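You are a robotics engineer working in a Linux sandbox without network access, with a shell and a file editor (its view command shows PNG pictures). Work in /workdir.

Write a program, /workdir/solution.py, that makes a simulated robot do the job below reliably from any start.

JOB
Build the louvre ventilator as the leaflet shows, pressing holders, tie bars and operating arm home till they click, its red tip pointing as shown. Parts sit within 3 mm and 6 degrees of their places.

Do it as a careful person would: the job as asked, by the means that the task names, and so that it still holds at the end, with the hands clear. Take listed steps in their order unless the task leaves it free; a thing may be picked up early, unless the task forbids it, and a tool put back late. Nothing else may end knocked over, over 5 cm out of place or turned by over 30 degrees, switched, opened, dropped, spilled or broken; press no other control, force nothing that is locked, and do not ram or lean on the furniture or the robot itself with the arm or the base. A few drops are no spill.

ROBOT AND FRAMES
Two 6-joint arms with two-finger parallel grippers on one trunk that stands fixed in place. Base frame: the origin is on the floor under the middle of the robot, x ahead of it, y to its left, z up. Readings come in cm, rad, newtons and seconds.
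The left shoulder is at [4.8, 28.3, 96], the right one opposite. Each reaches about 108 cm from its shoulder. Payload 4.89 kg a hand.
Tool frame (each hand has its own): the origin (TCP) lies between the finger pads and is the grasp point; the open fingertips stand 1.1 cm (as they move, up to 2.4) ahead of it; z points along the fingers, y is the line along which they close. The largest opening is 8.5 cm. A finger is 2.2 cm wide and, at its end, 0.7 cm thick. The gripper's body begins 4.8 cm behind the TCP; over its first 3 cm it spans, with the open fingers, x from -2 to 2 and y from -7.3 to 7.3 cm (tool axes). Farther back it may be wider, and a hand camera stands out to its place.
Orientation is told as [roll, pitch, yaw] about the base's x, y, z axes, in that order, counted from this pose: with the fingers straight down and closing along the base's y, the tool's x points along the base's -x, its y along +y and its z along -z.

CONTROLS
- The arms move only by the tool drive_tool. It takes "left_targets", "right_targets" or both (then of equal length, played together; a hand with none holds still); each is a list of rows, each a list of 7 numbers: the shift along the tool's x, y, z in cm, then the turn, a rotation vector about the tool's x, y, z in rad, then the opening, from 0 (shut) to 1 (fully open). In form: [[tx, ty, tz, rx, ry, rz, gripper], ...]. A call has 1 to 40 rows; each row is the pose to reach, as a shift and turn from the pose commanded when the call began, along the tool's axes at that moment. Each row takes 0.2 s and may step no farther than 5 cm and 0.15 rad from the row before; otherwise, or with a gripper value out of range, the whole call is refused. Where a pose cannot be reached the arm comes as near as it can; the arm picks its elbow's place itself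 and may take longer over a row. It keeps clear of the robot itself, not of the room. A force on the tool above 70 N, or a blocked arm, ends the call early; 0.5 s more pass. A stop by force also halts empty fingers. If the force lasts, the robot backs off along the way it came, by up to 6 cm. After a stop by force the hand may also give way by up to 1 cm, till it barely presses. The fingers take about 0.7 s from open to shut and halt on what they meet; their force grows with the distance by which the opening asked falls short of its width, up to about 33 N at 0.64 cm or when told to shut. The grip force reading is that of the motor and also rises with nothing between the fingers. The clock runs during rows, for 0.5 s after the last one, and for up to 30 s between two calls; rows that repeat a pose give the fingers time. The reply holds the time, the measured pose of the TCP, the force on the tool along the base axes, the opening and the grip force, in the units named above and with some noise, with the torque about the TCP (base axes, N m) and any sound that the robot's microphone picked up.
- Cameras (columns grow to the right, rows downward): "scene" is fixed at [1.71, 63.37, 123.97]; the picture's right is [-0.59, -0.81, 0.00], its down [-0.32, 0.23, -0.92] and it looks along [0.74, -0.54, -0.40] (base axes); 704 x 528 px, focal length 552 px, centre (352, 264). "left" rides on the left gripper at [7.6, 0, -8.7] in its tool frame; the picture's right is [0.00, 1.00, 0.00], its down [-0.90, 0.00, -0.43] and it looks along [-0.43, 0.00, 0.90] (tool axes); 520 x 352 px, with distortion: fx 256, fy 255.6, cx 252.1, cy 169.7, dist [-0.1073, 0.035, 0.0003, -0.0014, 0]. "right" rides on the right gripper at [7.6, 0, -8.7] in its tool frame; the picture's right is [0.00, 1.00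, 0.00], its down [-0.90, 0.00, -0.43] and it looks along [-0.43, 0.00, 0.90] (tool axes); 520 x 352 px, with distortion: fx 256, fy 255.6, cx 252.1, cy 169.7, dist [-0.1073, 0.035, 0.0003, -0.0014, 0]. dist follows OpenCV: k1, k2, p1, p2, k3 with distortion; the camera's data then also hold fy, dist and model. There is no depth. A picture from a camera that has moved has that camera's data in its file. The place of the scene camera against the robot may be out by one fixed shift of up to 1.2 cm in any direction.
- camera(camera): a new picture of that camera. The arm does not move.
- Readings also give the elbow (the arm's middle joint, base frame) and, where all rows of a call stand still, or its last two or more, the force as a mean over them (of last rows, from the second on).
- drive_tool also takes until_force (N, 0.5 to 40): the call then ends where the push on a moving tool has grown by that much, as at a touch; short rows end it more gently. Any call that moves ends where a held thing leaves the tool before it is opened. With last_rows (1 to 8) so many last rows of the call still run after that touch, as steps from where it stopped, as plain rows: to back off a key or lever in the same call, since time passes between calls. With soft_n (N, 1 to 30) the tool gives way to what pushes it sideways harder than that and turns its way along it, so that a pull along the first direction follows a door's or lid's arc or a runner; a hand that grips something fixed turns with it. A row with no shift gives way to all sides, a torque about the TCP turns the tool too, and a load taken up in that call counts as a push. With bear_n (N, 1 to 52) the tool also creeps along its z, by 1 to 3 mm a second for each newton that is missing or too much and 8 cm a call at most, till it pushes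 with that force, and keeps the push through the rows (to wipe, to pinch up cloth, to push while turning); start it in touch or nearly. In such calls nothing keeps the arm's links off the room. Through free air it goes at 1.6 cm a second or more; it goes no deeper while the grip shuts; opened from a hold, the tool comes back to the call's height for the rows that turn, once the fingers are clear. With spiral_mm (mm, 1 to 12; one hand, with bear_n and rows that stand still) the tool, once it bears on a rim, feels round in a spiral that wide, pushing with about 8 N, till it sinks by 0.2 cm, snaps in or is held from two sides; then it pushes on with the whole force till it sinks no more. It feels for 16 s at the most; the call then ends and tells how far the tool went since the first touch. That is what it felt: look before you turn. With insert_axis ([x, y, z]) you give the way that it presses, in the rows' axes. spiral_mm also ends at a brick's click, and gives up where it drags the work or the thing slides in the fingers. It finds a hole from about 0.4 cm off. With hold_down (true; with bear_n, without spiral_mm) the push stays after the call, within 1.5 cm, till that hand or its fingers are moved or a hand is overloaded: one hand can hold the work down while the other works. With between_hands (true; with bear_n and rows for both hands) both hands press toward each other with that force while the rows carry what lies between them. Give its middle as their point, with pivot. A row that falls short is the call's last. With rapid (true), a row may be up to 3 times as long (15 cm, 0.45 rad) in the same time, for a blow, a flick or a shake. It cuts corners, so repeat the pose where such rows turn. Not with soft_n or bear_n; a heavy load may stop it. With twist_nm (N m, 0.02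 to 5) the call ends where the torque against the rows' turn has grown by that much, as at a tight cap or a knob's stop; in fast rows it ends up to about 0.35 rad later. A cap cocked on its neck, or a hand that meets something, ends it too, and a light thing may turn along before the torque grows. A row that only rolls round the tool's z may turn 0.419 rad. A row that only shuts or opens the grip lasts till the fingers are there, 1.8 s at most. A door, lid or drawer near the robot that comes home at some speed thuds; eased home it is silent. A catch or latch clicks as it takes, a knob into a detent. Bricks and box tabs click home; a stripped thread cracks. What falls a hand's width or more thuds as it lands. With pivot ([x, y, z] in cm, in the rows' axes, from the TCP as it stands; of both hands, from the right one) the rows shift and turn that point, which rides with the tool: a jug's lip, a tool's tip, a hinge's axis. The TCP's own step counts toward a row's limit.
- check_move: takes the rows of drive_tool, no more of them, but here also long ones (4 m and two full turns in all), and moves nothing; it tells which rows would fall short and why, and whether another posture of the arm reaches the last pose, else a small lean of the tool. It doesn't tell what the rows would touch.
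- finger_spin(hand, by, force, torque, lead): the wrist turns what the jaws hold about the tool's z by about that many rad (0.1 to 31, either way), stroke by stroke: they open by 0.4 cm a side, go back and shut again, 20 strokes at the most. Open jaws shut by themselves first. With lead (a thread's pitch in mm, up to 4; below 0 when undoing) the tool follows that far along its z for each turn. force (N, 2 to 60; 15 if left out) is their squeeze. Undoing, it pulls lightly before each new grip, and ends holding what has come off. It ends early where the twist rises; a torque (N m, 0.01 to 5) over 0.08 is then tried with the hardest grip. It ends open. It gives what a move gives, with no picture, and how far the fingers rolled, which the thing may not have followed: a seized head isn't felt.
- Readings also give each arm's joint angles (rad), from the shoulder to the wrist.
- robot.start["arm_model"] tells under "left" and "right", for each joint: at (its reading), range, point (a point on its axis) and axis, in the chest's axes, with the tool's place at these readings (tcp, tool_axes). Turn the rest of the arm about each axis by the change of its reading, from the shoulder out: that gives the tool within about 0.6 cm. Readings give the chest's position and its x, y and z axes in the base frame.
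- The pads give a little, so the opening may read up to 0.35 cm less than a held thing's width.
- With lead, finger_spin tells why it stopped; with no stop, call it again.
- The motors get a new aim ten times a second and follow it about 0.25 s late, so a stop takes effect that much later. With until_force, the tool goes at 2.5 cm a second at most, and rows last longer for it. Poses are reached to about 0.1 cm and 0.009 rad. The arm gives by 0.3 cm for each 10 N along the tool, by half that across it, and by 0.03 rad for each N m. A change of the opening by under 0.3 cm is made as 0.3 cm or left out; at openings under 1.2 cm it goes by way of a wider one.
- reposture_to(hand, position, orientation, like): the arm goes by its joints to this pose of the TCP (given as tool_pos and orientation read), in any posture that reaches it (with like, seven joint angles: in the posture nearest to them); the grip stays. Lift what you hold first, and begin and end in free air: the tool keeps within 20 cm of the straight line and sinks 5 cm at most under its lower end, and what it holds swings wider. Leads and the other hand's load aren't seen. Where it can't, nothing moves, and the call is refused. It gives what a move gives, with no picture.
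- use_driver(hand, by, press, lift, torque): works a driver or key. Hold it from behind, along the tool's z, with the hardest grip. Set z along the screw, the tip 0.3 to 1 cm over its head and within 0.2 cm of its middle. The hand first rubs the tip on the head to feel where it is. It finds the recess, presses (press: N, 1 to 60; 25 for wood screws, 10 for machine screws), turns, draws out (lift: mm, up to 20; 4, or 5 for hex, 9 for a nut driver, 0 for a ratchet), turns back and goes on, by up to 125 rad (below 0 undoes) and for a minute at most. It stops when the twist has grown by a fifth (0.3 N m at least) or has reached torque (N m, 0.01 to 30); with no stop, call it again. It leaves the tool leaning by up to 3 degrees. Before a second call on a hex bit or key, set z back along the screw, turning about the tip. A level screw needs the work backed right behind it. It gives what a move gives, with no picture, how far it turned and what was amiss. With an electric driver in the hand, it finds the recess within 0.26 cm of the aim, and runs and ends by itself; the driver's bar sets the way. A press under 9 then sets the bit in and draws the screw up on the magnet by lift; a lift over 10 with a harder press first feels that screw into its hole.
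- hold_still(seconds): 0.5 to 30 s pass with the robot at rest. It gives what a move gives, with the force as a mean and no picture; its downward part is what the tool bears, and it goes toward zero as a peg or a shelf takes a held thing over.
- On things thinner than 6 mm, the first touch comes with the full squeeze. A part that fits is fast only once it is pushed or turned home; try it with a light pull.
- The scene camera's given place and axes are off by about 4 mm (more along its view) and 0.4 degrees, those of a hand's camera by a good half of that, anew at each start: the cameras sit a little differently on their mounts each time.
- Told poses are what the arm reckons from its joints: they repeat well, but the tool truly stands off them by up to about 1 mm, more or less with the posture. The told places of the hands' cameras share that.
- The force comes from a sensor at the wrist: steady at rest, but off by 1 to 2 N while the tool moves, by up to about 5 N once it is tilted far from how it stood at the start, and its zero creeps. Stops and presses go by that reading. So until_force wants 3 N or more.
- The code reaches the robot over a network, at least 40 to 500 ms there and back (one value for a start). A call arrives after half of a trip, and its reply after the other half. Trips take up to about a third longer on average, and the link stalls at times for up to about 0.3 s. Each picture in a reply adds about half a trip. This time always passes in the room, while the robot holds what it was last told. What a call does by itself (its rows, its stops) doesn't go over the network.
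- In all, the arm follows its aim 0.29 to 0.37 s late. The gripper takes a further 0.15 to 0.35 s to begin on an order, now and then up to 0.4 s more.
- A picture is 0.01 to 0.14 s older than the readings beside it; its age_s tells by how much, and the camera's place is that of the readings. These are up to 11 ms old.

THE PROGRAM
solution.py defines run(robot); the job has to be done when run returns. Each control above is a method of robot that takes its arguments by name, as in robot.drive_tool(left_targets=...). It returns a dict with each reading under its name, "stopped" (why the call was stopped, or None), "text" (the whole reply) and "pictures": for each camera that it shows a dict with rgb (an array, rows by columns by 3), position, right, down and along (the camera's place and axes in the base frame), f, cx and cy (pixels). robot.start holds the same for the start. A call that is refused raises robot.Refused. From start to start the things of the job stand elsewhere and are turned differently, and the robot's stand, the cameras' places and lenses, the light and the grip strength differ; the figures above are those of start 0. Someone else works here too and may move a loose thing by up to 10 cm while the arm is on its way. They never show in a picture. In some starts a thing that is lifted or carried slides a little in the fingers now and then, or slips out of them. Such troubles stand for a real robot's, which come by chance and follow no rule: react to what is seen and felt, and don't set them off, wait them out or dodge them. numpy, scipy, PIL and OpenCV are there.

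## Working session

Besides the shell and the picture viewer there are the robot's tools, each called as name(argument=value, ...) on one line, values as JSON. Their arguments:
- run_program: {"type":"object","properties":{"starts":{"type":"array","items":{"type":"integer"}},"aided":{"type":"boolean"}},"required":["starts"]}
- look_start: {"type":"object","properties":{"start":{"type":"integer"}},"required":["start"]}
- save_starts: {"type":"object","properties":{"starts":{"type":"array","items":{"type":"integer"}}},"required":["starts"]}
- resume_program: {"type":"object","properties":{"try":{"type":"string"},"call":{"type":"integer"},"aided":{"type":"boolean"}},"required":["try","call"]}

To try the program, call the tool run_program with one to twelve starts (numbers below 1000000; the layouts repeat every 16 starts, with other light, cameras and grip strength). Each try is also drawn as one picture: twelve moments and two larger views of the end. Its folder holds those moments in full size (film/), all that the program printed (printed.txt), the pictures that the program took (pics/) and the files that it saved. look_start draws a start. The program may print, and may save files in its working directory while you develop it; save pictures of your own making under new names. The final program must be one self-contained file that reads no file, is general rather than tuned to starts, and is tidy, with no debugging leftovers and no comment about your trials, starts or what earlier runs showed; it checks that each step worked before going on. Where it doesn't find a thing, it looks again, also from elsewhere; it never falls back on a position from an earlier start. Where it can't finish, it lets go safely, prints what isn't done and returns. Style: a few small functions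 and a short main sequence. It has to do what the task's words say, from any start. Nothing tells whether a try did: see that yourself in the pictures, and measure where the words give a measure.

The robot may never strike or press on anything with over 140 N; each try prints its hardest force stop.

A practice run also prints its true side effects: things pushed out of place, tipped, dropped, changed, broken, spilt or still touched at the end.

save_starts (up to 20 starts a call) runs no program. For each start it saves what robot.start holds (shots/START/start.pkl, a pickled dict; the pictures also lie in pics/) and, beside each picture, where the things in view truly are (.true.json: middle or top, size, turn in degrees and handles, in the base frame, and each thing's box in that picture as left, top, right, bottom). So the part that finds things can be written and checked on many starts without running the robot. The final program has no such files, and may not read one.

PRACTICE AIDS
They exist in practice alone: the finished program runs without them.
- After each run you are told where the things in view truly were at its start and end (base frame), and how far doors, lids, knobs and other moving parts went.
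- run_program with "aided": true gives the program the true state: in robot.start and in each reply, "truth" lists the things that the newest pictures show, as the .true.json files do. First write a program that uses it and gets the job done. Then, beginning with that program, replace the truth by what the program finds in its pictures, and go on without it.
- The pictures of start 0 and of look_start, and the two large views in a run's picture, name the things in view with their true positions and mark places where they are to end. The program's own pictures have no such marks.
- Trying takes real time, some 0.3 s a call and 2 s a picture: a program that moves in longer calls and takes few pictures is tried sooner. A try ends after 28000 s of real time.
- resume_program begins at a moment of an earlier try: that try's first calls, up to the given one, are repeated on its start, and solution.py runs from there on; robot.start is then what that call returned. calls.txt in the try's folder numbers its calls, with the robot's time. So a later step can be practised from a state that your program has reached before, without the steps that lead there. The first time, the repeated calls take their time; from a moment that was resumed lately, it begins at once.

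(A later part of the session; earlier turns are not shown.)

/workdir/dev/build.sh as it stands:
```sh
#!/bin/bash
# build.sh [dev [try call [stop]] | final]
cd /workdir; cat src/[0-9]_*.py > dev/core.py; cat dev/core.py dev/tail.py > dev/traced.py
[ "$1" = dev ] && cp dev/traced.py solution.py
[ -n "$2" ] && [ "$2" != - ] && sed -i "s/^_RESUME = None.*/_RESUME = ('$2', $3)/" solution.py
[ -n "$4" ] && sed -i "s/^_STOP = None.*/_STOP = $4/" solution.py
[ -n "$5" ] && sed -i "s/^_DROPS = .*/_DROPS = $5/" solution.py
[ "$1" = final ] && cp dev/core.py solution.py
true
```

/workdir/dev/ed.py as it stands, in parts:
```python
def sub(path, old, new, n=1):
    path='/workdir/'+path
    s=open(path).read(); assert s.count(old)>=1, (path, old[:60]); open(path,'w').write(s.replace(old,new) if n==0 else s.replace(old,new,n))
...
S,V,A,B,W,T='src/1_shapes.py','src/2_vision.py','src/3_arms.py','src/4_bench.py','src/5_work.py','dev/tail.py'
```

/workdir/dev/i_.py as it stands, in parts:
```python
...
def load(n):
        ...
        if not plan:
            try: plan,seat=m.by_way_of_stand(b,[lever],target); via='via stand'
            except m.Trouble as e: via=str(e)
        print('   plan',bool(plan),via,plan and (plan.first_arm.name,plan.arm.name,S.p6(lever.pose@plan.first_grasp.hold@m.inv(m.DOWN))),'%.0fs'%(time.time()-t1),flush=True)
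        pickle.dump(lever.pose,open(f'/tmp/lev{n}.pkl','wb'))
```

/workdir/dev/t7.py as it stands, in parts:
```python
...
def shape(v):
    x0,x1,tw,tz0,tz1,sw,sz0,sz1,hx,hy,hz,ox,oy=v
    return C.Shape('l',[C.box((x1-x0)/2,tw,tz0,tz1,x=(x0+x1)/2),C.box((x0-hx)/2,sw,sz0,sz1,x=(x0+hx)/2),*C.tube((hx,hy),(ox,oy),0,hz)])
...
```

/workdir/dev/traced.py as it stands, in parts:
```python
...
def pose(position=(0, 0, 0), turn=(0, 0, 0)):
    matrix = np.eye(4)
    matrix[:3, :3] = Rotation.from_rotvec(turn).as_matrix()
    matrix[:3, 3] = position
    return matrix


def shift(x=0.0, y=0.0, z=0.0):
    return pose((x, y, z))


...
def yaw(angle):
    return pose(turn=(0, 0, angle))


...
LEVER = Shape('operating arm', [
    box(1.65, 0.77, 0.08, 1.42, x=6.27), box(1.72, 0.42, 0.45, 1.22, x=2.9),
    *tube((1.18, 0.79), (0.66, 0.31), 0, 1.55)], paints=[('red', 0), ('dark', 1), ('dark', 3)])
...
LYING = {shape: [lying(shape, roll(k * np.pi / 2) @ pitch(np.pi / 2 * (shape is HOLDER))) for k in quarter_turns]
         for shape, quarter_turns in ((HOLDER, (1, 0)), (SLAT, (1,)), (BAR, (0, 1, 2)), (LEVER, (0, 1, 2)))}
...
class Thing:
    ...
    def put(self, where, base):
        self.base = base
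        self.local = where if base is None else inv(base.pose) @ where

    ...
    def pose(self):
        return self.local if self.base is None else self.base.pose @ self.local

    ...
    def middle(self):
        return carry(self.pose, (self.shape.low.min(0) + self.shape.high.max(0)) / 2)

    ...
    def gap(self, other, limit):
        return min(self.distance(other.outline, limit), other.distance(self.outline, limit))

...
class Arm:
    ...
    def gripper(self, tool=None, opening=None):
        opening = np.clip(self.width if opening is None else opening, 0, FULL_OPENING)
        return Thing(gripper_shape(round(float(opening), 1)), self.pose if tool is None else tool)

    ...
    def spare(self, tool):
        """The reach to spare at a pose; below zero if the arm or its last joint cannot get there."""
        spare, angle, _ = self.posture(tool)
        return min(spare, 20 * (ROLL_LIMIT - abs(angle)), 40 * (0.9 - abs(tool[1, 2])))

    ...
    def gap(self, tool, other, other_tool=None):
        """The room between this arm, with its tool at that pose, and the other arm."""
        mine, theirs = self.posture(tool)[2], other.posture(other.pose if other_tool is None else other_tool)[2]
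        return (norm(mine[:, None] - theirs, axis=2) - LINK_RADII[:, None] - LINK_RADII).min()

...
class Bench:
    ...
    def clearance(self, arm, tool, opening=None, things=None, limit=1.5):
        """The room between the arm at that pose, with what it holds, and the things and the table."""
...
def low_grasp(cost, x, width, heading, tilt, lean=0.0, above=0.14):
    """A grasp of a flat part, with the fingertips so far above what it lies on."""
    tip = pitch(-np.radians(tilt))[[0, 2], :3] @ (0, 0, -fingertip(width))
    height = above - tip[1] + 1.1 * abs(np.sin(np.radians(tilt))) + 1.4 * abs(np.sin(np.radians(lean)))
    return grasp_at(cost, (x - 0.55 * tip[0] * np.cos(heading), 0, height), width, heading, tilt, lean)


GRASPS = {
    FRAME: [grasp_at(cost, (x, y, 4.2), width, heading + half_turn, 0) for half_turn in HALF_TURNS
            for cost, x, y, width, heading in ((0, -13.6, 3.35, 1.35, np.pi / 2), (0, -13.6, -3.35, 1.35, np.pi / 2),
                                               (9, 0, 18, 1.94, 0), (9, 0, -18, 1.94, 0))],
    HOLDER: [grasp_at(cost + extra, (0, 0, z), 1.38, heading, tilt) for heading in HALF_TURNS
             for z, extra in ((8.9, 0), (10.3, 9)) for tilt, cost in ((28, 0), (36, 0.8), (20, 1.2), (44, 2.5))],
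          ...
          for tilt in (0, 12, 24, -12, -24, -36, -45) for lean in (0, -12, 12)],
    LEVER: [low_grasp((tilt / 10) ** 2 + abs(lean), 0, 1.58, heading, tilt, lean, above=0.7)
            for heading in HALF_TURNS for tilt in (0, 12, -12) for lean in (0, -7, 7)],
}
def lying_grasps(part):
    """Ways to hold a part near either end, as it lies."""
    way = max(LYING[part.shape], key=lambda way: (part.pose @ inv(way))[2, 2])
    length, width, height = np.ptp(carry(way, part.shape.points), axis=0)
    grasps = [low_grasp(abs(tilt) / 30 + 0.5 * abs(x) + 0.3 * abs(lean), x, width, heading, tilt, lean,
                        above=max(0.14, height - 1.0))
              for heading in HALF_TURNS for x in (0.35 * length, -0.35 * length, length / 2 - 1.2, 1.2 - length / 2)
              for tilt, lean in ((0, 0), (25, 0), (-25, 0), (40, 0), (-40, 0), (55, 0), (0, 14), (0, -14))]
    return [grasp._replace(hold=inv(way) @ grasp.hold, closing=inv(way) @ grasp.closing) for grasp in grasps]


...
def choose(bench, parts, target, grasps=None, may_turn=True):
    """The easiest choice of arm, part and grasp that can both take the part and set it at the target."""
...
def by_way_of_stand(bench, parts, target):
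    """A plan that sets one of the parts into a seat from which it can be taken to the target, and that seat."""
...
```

View /workdir/view/a.png

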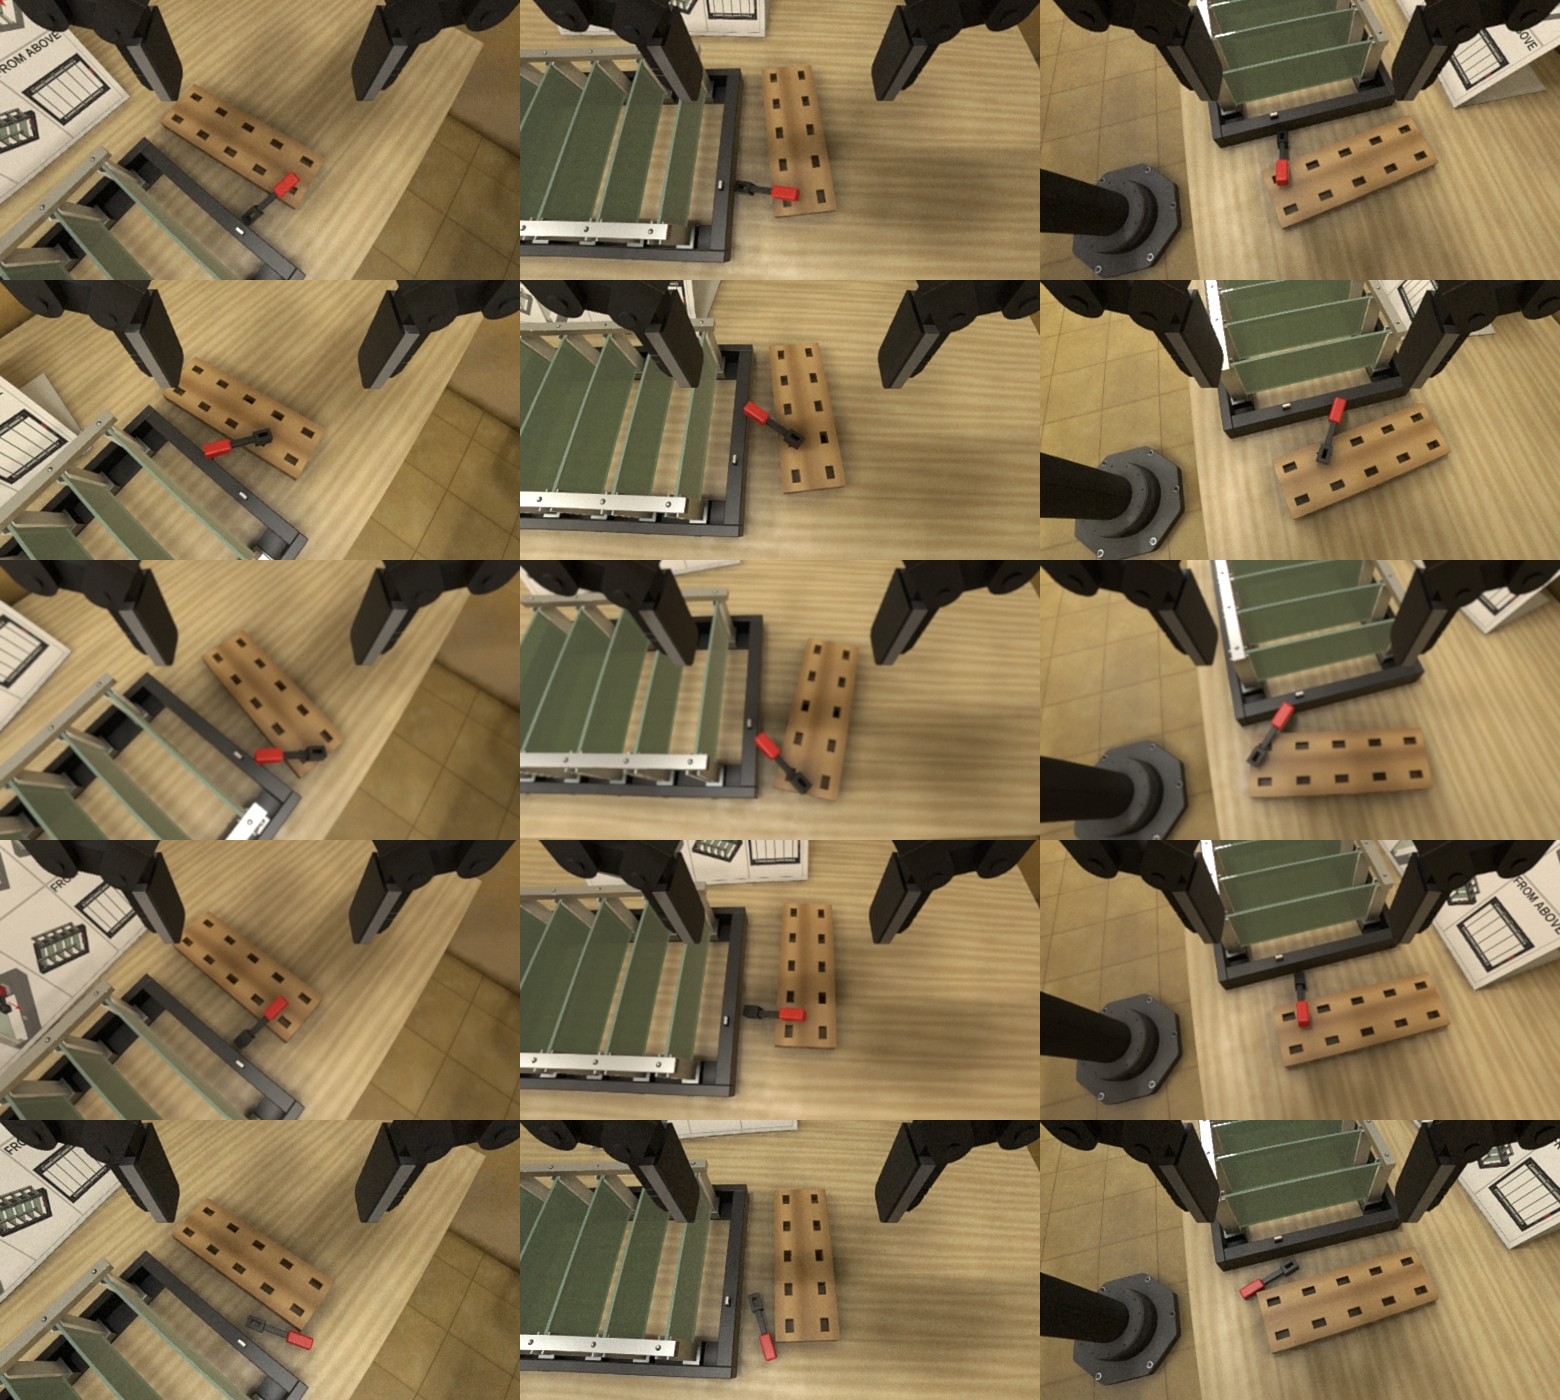

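```bash
cd /workdir/dev && cat ed.py && cp -r ../src src_v5 && python - <<'EOF'
from ed import *
sub(W,"""    LEVER: [low_grasp((tilt / 10) ** 2 + abs(lean), 0, 1.58, heading, tilt, lean, above=0.7)
            for heading in HALF_TURNS for tilt in (0, 12, -12) for lean in (0, -7, 7)],""",
"""    LEVER: [low_grasp((tilt / 10) ** 2 + abs(lean) + extra, x, width, heading, tilt, lean, above)
            for x, width, above, extra in ((0, 1.58, 0.7, 0), (2.9, 0.84, 0.3, 20))
            for heading in HALF_TURNS for tilt in (0, 12, -12) for lean in (0, -7, 7)],""")
EOF
./build.sh; cat > j_.py <<'EOF'
import sys,pickle,numpy as np, core as m, state as S
from i_ import load
for n in sys.argv[1:]:
    b,places,pics=load(n)
    lever=next(t for t in b.things if t.shape is m.LEVER)
    lever.put(pickle.load(open(f'/tmp/lev{n}.pkl','rb')),None)
    target=places[-1].target(b.frame)
    plan=m.choose(b,[lever],target); via=''
    if not plan:
        try: plan,seat=m.by_way_of_stand(b,[lever],target); via='via stand'
        except m.Trouble as e: via=str(e)
    print(n,'plan',bool(plan),via,plan and (plan.first_arm.name,plan.arm.name,S.p6(lever.pose@plan.first_grasp.hold@m.inv(m.DOWN)),plan.first_grasp.width,plan.grasp.width),flush=True)
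    if n=='73':
        others=[t for t in b.things if t is not lever]
        for g in m.GRASPS[m.LEVER]:
            tool=m.shift(z=0.4)@lever.pose@g.closing
            print(g.width,round(g.cost,1),S.p6(g.hold@m.inv(m.DOWN)),round(b.clearance(b.arms[1],tool,g.width+m.SLACK,others),2),round(b.arms[1].spare(tool),1))
EOF
python j_.py 55 72 73 74 75 76 77 78 79 80 81 82
```

```text
def sub(path, old, new, n=1):
    path='/workdir/'+path
    s=open(path).read(); assert s.count(old)>=1, (path, old[:60]); open(path,'w').write(s.replace(old,new) if n==0 else s.replace(old,new,n))
def cut(path, a, b, new):
    path='/workdir/'+path
    s=open(path).read(); i=s.index(a); j=s.index(b,i) if b else len(s); open(path,'w').write(s[:i]+new+s[j:])
S,V,A,B,W,T='src/1_shapes.py','src/2_vision.py','src/3_arms.py','src/4_bench.py','src/5_work.py','dev/tail.py'
55 plan True  ('right', 'left', array([ 62.32, -40.95,  77.37,  18.47, -15.66,  50.1 ]), np.float64(1.5500000000000005), 1.58)
72 plan True  ('right', 'right', array([  71.91,  -17.68,   78.44,   -9.9 ,    1.71, -102.11]), 0.84, 0.84)
73 plan False no way to bring the operating arm to its place None
1.58 0.0 [0.   0.   3.15 0.   0.   0.  ] 0.0 0.5
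1.58 7.0 [0.   0.   3.32 0.   0.   0.  ] 0.0 1.5
1.58 7.0 [0.   0.   3.32 0.   0.   0.  ] 0.0 -0.4
1.58 1.4 [ -0.28   0.     3.32   0.   -12.     0.  ] 0.0 0.1
1.58 8.4 [ -0.28   0.     3.49   0.   -12.     0.  ] 0.02 1.5
1.58 8.4 [ -0.28   0.     3.49   0.   -12.     0.  ] 0.0 -1.2
1.58 1.4 [ 0.28  0.    3.32  0.   12.    0.  ] 0.0 0.8
1.58 8.4 [ 0.28  0.    3.49  0.   12.    0.  ] 0.0 1.3
1.58 8.4 [ 0.28  0.    3.49  0.   12.    0.  ] 0.0 0.3
1.58 0.0 [  0.     0.     3.15   0.     0.   180.  ] 0.0 21.7
1.58 7.0 [  0.     0.     3.32   0.     0.   180.  ] 0.0 21.7
1.58 7.0 [  0.     0.     3.32   0.     0.   180.  ] 0.0 21.7
1.58 1.4 [  0.28   0.     3.32   0.    12.   180.  ] 0.0 27.1
1.58 8.4 [  0.28   0.     3.49   0.    12.   180.  ] 0.0 27.1
1.58 8.4 [  0.28   0.     3.49   0.    12.   180.  ] 0.0 27.0
1.58 1.4 [ -0.28   0.     3.32  -0.   -12.   180.  ] 0.0 16.0
1.58 8.4 [ -0.28   0.     3.49  -0.   -12.   180.  ] 0.02 15.8
1.58 8.4 [ -0.28   0.     3.49  -0.   -12.   180.  ] 0.0 15.9
0.84 20.0 [2.9  0.   2.75 0.   0.   0.  ] 0.0 0.7
0.84 27.0 [2.9  0.   2.92 0.   0.   0.  ] 0.0 1.7
0.84 27.0 [2.9  0.   2.92 0.   0.   0.  ] 0.0 -0.2
0.84 21.4 [  2.62   0.     2.92   0.   -12.     0.  ] 0.0 0.3
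0.84 28.4 [  2.62   0.     3.09   0.   -12.     0.  ] 0.0 1.7
0.84 28.4 [  2.62   0.     3.09   0.   -12.     0.  ] 0.0 -1.1
0.84 21.4 [ 3.18  0.    2.92  0.   12.    0.  ] 0.0 1.0
0.84 28.4 [ 3.18  0.    3.09  0.   12.    0.  ] 0.0 1.6
0.84 28.4 [ 3.18  0.    3.09  0.   12.    0.  ] 0.0 0.5
0.84 20.0 [  2.9    0.     2.75   0.     0.   180.  ] 0.0 24.7
0.84 27.0 [  2.9    0.     2.92   0.     0.   180.  ] 0.0 24.6
0.84 27.0 [  2.9    0.     2.92   0.     0.   180.  ] 0.0 24.7
0.84 21.4 [  3.18   0.     2.92   0.    12.   180.  ] 0.0 30.1
0.84 28.4 [  3.18   0.     3.09   0.    12.   180.  ] 0.0 29.4
0.84 28.4 [  3.18   0.     3.09   0.    12.   180.  ] 0.0 30.0
0.84 21.4 [  2.62   0.     2.92  -0.   -12.   180.  ] 0.0 19.0
0.84 28.4 [  2.62   0.     3.09  -0.   -12.   180.  ] 0.0 18.8
0.84 28.4 [  2.62   0.     3.09  -0.   -12.   180.  ] 0.0 18.9
74 plan True via stand ('right', 'left', array([ 77.98, -21.79,  77.07,   0.07,  -1.32,  88.46]), np.float64(1.5500000000000005), np.float64(1.58))
75 plan True  ('right', 'left', array([ 75.47, -54.68,  77.29,   0.79,  24.63, 172.92]), np.float64(1.5500000000000005), 1.58)
76 plan True  ('right', 'left', array([ 65.52, -28.36,  77.17, -16.38, -19.76, -36.57]), np.float64(1.5500000000000005), 1.58)
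77 plan True  ('right', 'left', array([ 68.79, -35.37,  77.75,   8.01, -19.  ,  28.86]), np.float64(1.5500000000000005), 1.58)
78 plan True  ('right', 'right', array([ 74.95, -20.85,  79.51,   8.91,  -2.83,  56.66]), 1.58, 1.58)
79 plan True  ('right', 'right', array([ 75.04, -11.13,  77.19,  -1.01,   0.5 , -91.28]), 1.58, 1.58)
80 plan True  ('right', 'right', array([ 64.23, -14.9 ,  79.5 ,   9.64,  -3.21,  42.91]), 1.58, 1.58)
81 plan True  ('right', 'right', array([ 70.66, -25.93,  79.23,   0.08,  -1.25,  62.63]), 1.58, 1.58)
82 plan True  ('right', 'left', array([ 73.12, -26.45,  80.05,   2.71,  -1.46,  79.67]), np.float64(1.5500000000000005), 1.58)
```

```bash
cd /workdir/dev && cat > k_.py <<'EOF'
import sys,pickle,numpy as np, core as m, state as S
from i_ import load
n='73'
b,places,pics=load(n)
lever=next(t for t in b.things if t.shape is m.LEVER)
lever.put(pickle.load(open(f'/tmp/lev{n}.pkl','rb')),None)
print(S.p6(m.inv(b.frame.pose)@lever.pose),[S.p6(m.inv(b.frame.pose)@t.pose) for t in b.things if t.shape is m.BLOCK])
others=[t for t in b.things if t is not lever]
for x,w,ab in ((0,1.58,0.7),(2.9,0.84,0.3),(6.3,1.54,0.5),(7.2,1.54,0.5)):
  for tilt in (0,25,40,55,-25,-40):
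    row=[]
    for lean in (0,7,-7,14,-14,22,-22,30,-30):
        g=m.low_grasp(0,x,w,np.pi,tilt,lean,ab)
        tool=m.shift(z=0.4)@lever.pose@g.closing
        hand=b.arms[1].gripper(tool,w+m.SLACK)
        gaps=[(hand.gap(t,1.5),t.shape.name[0]) for t in others]
        k=min(gaps)
        row.append('%.2f%s'%k)
    print(x,tilt,row,round(b.arms[1].spare(tool),1))
EOF
python k_.py
```

```text
[  -4.29  -21.18    0.12   -0.71   -0.03 -162.29] [array([  2.47, -27.81,   0.  ,   0.  ,   0.  ,   1.82])]
0 0 ['0.00f', '0.00f', '0.00f', '0.00f', '0.07b', '0.00f', '0.00b', '0.00f', '0.00b'] 17.4
0 25 ['0.00f', '0.00f', '0.00f', '0.00f', '0.14b', '0.00f', '0.00b', '0.00f', '0.00b'] 14.0
0 40 ['0.00f', '0.00f', '0.00f', '0.00f', '0.06b', '0.00f', '0.00b', '0.00f', '0.00b'] 14.0
0 55 ['0.00f', '0.00f', '0.02f', '0.00f', '0.01b', '0.00f', '0.00b', '0.00f', '0.00b'] 15.5
0 -25 ['0.00f', '0.00f', '0.00f', '0.00f', '0.00b', '0.00f', '0.00b', '0.00f', '0.00b'] 8.0
0 -40 ['0.00f', '0.00f', '0.00f', '0.00f', '0.05b', '0.00f', '0.00b', '0.00f', '0.00b'] 1.3
2.9 0 ['0.00b', '0.00b', '0.00b', '0.00f', '0.00b', '0.00f', '0.00b', '0.00f', '0.00b'] 17.4
2.9 25 ['0.00b', '0.05b', '0.00b', '0.00h', '0.00b', '0.00f', '0.00b', '0.00f', '0.00b'] 14.0
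2.9 40 ['0.00b', '0.01f', '0.00b', '0.00f', '0.00b', '0.00f', '0.00b', '0.00f', '0.00b'] 14.0
2.9 55 ['0.00b', '0.00f', '0.00b', '0.00f', '0.00b', '0.00f', '0.00b', '0.00f', '0.00b'] 15.5
2.9 -25 ['0.00b', '0.00b', '0.00b', '0.00f', '0.00b', '0.00f', '0.00b', '0.00f', '0.00b'] 11.0
2.9 -40 ['0.00b', '0.00f', '0.00b', '0.00f', '0.00b', '0.00f', '0.00b', '0.00f', '0.00b'] 4.2
6.3 0 ['0.00b', '0.00b', '0.00b', '0.00b', '0.00b', '0.00h', '0.00b', '0.00f', '0.00b'] 17.4
6.3 25 ['0.00b', '0.00b', '0.00b', '0.04b', '0.00b', '0.03f', '0.00b', '0.00f', '0.00b'] 14.0
6.3 40 ['0.00b', '0.00b', '0.00b', '0.03b', '0.00b', '0.00f', '0.00b', '0.00f', '0.00b'] 14.0
6.3 55 ['0.00b', '0.00b', '0.00b', '0.00b', '0.00b', '0.00f', '0.00b', '0.00f', '0.00b'] 15.5
6.3 -25 ['0.00b', '0.00b', '0.00b', '0.00b', '0.00b', '0.00f', '0.00b', '0.00f', '0.00b'] 14.3
6.3 -40 ['0.00b', '0.00b', '0.00b', '0.00b', '0.00b', '0.00f', '0.00b', '0.00f', '0.00b'] 7.6
7.2 0 ['0.00b', '0.00b', '0.00b', '0.00b', '0.00b', '0.00h', '0.00b', '0.00f', '0.00b'] 17.4
7.2 25 ['0.00b', '0.13b', '0.00b', '0.45b', '0.00b', '0.34f', '0.00b', '0.00f', '0.00b'] 14.0
7.2 40 ['0.03b', '0.29b', '0.00b', '0.61b', '0.00b', '0.34f', '0.00b', '0.00f', '0.00b'] 14.0
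7.2 55 ['0.03b', '0.27b', '0.00b', '0.52b', '0.00b', '0.49f', '0.00b', '0.04f', '0.00b'] 15.5
7.2 -25 ['0.01b', '0.00t', '0.00b', '0.00h', '0.00b', '0.00f', '0.00b', '0.00f', '0.00b'] 15.2
7.2 -40 ['0.05b', '0.00s', '0.00b', '0.00f', '0.00b', '0.00f', '0.00b', '0.00f', '0.00b'] 8.5
```

```bash
cd /workdir/dev && python - <<'EOF'
from ed import *
sub(W,"""              for tilt, lean in ((0, 0), (25, 0), (-25, 0), (40, 0), (-40, 0), (55, 0), (0, 14), (0, -14))]""",
"""              for tilt in (0, 25, -25, 40, -40, 55) for lean in (0, 14, -14)]""")
EOF
./build.sh; time python j_.py 55 72 73 74 82 | grep plan
cat > l_.py <<'EOF'
"""coverage of plans for a lever lying flat at random places between its origin and the frame"""
import sys,pickle,time,numpy as np, core as m, state as S
from i_ import load
rng=np.random.default_rng(int(sys.argv[1]))
full=m.GRASPS[m.LEVER]
for n in sys.argv[2:]:
    b,places,pics=load(n)
    lever=next(t for t in b.things if t.shape is m.LEVER)
    others=[t for t in b.things if t is not lever]
    target=places[-1].target(b.frame)
    k=0
    while k<7:
        way=m.LYING[m.LEVER][rng.integers(2)]
        T=b.frame.pose@m.shift(rng.uniform(-16,2),rng.uniform(-34,-19.5),0)@m.yaw(rng.uniform(0,6.28))@way
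        lever.put(T,None)
        if min(lever.gap(t,1) for t in others)<0.05 or lever.middle[0]<60: continue
        k+=1; out=[]
        for grasps in (full[:18],full):
            m.GRASPS[m.LEVER]=grasps; t0=time.time()
            plan=m.choose(b,[lever],target); via='direct'
            if not plan:
                try: plan,seat=m.by_way_of_stand(b,[lever],target); via='stand'
                except m.Trouble as e: via='NONE'
            out.append('%s %.0fs'%(via,time.time()-t0))
            if via=='direct': break
        print(n,'up' if lever.upright else 'side',S.p6(m.inv(b.frame.pose)@T@m.inv(way))[[0,1,5]],out,flush=True)
EOF
(timeout 500 python l_.py 1 72 73 74 > /tmp/a.txt 2>&1 &) ; timeout 500 python l_.py 2 75 76 77 > /tmp/b.txt 2>&1; sleep 5; cat /tmp/a.txt /tmp/b.txt
```

```text
55 plan True  ('right', 'left', array([ 62.32, -40.95,  77.37,  18.47, -15.66,  50.1 ]), np.float64(1.5500000000000005), 1.58)
72 plan True  ('right', 'right', array([  71.91,  -17.68,   78.44,   -9.9 ,    1.71, -102.11]), 0.84, 0.84)
73 plan False no way to bring the operating arm to its place None
74 plan True  ('left', 'right', array([ 78.16, -14.69,  77.65, -24.92,  -0.49,  87.85]), np.float64(1.5500000000000005), 1.58)
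82 plan True  ('right', 'left', array([ 73.12, -26.45,  80.05,   2.71,  -1.46,  79.67]), np.float64(1.5500000000000005), 1.58)
72 up [-12.34 -30.2  -90.01] ['direct 0s']
72 side [-15.29 -26.34 165.28] ['direct 0s']
72 side [-14.88 -24.7  -53.21] ['direct 0s']
72 up [ -11.32  -21.82 -176.67] ['stand 1s', 'direct 0s']
75 side [-10.63 -22.19  33.07] ['stand 1s', 'stand 1s']
75 side [ -11.05  -24.47 -157.69] ['direct 0s']
75 up [ -13.3   -27.73 -119.18] ['direct 0s']
75 up [ -8.95 -31.28 124.48] ['direct 0s']
75 side [-14.12 -31.07 -41.76] ['direct 0s']
75 up [ -6.7  -25.4  -49.79] ['direct 0s']
75 up [ -7.03 -23.96 121.99] ['stand 0s', 'direct 0s']
76 side [ -12.91  -31.37 -142.74] ['direct 0s']
76 up [-10.66 -33.86 -62.26] ['direct 0s']
76 up [-14.01 -33.17  -6.7 ] ['direct 0s']
76 up [-10.27 -33.29 140.18] ['direct 0s']
76 side [-12.22 -27.61 108.77] ['direct 0s']
76 up [ -14.93  -30.97 -157.41] ['direct 0s']
76 up [ -1.71 -33.24  -8.59] ['direct 0s']
77 side [ -14.45  -30.3  -136.64] ['direct 0s']
77 side [ -9.06 -27.52 -70.5 ] ['stand 1s', 'stand 1s']
77 up [-12.53 -26.04 104.09] ['direct 0s']
77 up [-12.31 -30.26 167.53] ['direct 0s']
77 side [-13.88 -19.97 -20.36] ['stand 1s', 'direct 1s']
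77 side [-11.6  -24.71 129.57] ['direct 0s']
77 up [ -14.44  -27.19 -148.25] ['direct 0s']
real	0m22.860s
user	0m22.373s
sys	0m0.097s
```

```bash
cd /workdir/dev && sleep 100; cat /tmp/a.txt; pgrep -a python
```

```text
72 up [-12.34 -30.2  -90.01] ['direct 0s']
72 side [-15.29 -26.34 165.28] ['direct 0s']
72 side [-14.88 -24.7  -53.21] ['direct 0s']
72 up [ -11.32  -21.82 -176.67] ['stand 1s', 'direct 0s']
72 up [ -0.5  -21.29 169.8 ] ['NONE 20s', 'NONE 23s']
72 side [ -8.87 -33.92  94.45] ['stand 3s', 'stand 4s']
72 up [-12.34 -29.88 113.03] ['direct 0s']
73 side [-15.7  -26.84 -10.4 ] ['direct 0s']
73 up [-15.17 -31.46  69.01] ['direct 0s']
73 up [-15.59 -32.29 129.63] ['direct 0s']
73 side [-14.32 -25.31  93.68] ['direct 0s']
73 side [-10.81 -32.58 -93.4 ] ['direct 0s']
73 up [-15.64 -32.81  77.88] ['direct 0s']
73 up [-15.61 -22.02  22.25] ['direct 0s']
74 up [-13.62 -28.39 122.05] ['direct 0s']
74 up [ -8.46 -32.81 -26.52] ['direct 0s']
74 side [ -4.8  -32.31  40.72] ['direct 0s']
74 side [ -14.34  -24.84 -138.21] ['direct 0s']
74 up [-15.42 -22.29 -76.9 ] ['stand 0s', 'direct 0s']
74 up [ -3.93 -23.95  58.92] ['direct 0s']
74 side [-15.57 -33.05 -12.97] ['direct 0s']
```

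```bash
cd /workdir/dev && python - <<'EOF'
from ed import *
sub(W,"""    grasps = [low_grasp(abs(tilt) / 30 + 0.5 * abs(x) + 0.3 * abs(lean), x, width, heading, tilt, lean,
                        above=max(0.14, height - 1.0))
              for heading in HALF_TURNS for x in (0.35 * length, -0.35 * length, length / 2 - 1.2, 1.2 - length / 2)
              for tilt in (0, 25, -25, 40, -40, 55) for lean in (0, 14, -14)]""",
"""    grasps = [low_grasp(abs(tilt) / 30 + 0.5 * x + 0.3 * abs(lean), end * x, width, heading, tilt, lean,
                        above=max(0.14, height - 1.0))
              for heading in HALF_TURNS for end in (1, -1) for x in (0.35 * length, length / 2 - 0.8)
              for tilt in (0, 25, -25, 40, -40, 55) for lean in (0, 14, -14)]""")
EOF
./build.sh; time python j_.py 55 72 73 74 75 76 77 82 | grep plan
```

```text
55 plan True  ('right', 'left', array([ 62.32, -40.95,  77.37,  18.47, -15.66,  50.1 ]), np.float64(1.5500000000000005), 1.58)
72 plan True  ('right', 'right', array([  71.91,  -17.68,   78.44,   -9.9 ,    1.71, -102.11]), 0.84, 0.84)
73 plan True via stand ('right', 'right', array([  65.24,  -23.36,   77.72,    6.85,  -23.86, -162.25]), np.float64(1.58), np.float64(1.58))
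74 plan True  ('left', 'right', array([ 78.17, -14.29,  77.66, -24.92,  -0.49,  87.85]), np.float64(1.5500000000000005), 1.58)
75 plan True  ('right', 'left', array([ 75.47, -54.68,  77.29,   0.79,  24.63, 172.92]), np.float64(1.5500000000000005), 1.58)
76 plan True  ('right', 'left', array([ 65.52, -28.36,  77.17, -16.38, -19.76, -36.57]), np.float64(1.5500000000000005), 1.58)
77 plan True  ('right', 'left', array([ 68.79, -35.37,  77.75,   8.01, -19.  ,  28.86]), np.float64(1.5500000000000005), 1.58)
82 plan True  ('right', 'left', array([ 73.12, -26.45,  80.05,   2.71,  -1.46,  79.67]), np.float64(1.5500000000000005), 1.58)
real	0m3.220s
user	0m3.187s
sys	0m0.122s
```

```bash
cd /workdir/dev && python - <<'EOF'
from ed import *
sub(W,"""for x in (0.35 * length, length / 2 - 0.8)""","""for x in (0.35 * length, length / 2 - 1.2, length / 2 - 0.8)""")
EOF
./build.sh; time python j_.py 55 72 73 74 75 76 77 82 | grep plan; awk 'length>120' ../src/*.py; ls ../runs | tail -14; grep -n "DROP" ../runs/041_start7[23]/trace.txt; python - <<'EOF'
import pickle
for n in (55,72,73,78,80,82):
    print(n,sorted(pickle.load(open(f'/workdir/runs/041_start{n}/states.pkl','rb')))[-3:])
EOF
```

```text
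55 plan True  ('right', 'left', array([ 62.32, -40.95,  77.37,  18.47, -15.66,  50.1 ]), np.float64(1.5500000000000005), 1.58)
72 plan True  ('right', 'right', array([  71.91,  -17.68,   78.44,   -9.9 ,    1.71, -102.11]), 0.84, 0.84)
73 plan True via stand ('right', 'right', array([  65.24,  -23.36,   77.72,    6.85,  -23.86, -162.25]), np.float64(1.58), np.float64(1.58))
74 plan True  ('left', 'right', array([ 78.16, -14.69,  77.65, -24.92,  -0.49,  87.85]), np.float64(1.5500000000000005), 1.58)
75 plan True  ('right', 'left', array([ 75.47, -54.68,  77.29,   0.79,  24.63, 172.92]), np.float64(1.5500000000000005), 1.58)
76 plan True  ('right', 'left', array([ 65.52, -28.36,  77.17, -16.38, -19.76, -36.57]), np.float64(1.5500000000000005), 1.58)
77 plan True  ('right', 'left', array([ 68.79, -35.37,  77.75,   8.01, -19.  ,  28.86]), np.float64(1.5500000000000005), 1.58)
82 plan True  ('right', 'left', array([ 73.12, -26.45,  80.05,   2.71,  -1.46,  79.67]), np.float64(1.5500000000000005), 1.58)
040_start69
040_start70
041_start55
041_start72
041_start73
041_start74
041_start75
041_start76
041_start77
041_start78
041_start79
041_start80
041_start81
041_start82
../runs/041_start72/trace.txt:984:[640] DROP [ 73.89 -18.31  87.03   0.15  -0.14 -76.47]
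../runs/041_start73/trace.txt:1130:[715] DROP [ 72.43 -28.51  87.02  -0.25   0.13  61.99]
55 [567, 607, 665]
72 [554, 590, 629]
73 [554, 635, 706]
78 [539, 575, 615]
80 [603, 643, 705]
82 [556, 595, 634]
real	0m4.279s
user	0m4.272s
sys	0m0.088s
```

```bash
cd /workdir && dev/build.sh dev - - None "[('operating arm', 0.3, 0, 0)]" && grep -n "^_DROPS\|^_STOP\|^_RESUME" solution.py && python -c "import solution"
```

```text
1666:_RESUME = None  # RESUME
1667:_STOP = None
1668:_DROPS = [('operating arm', 0.3, 0, 0)]
```

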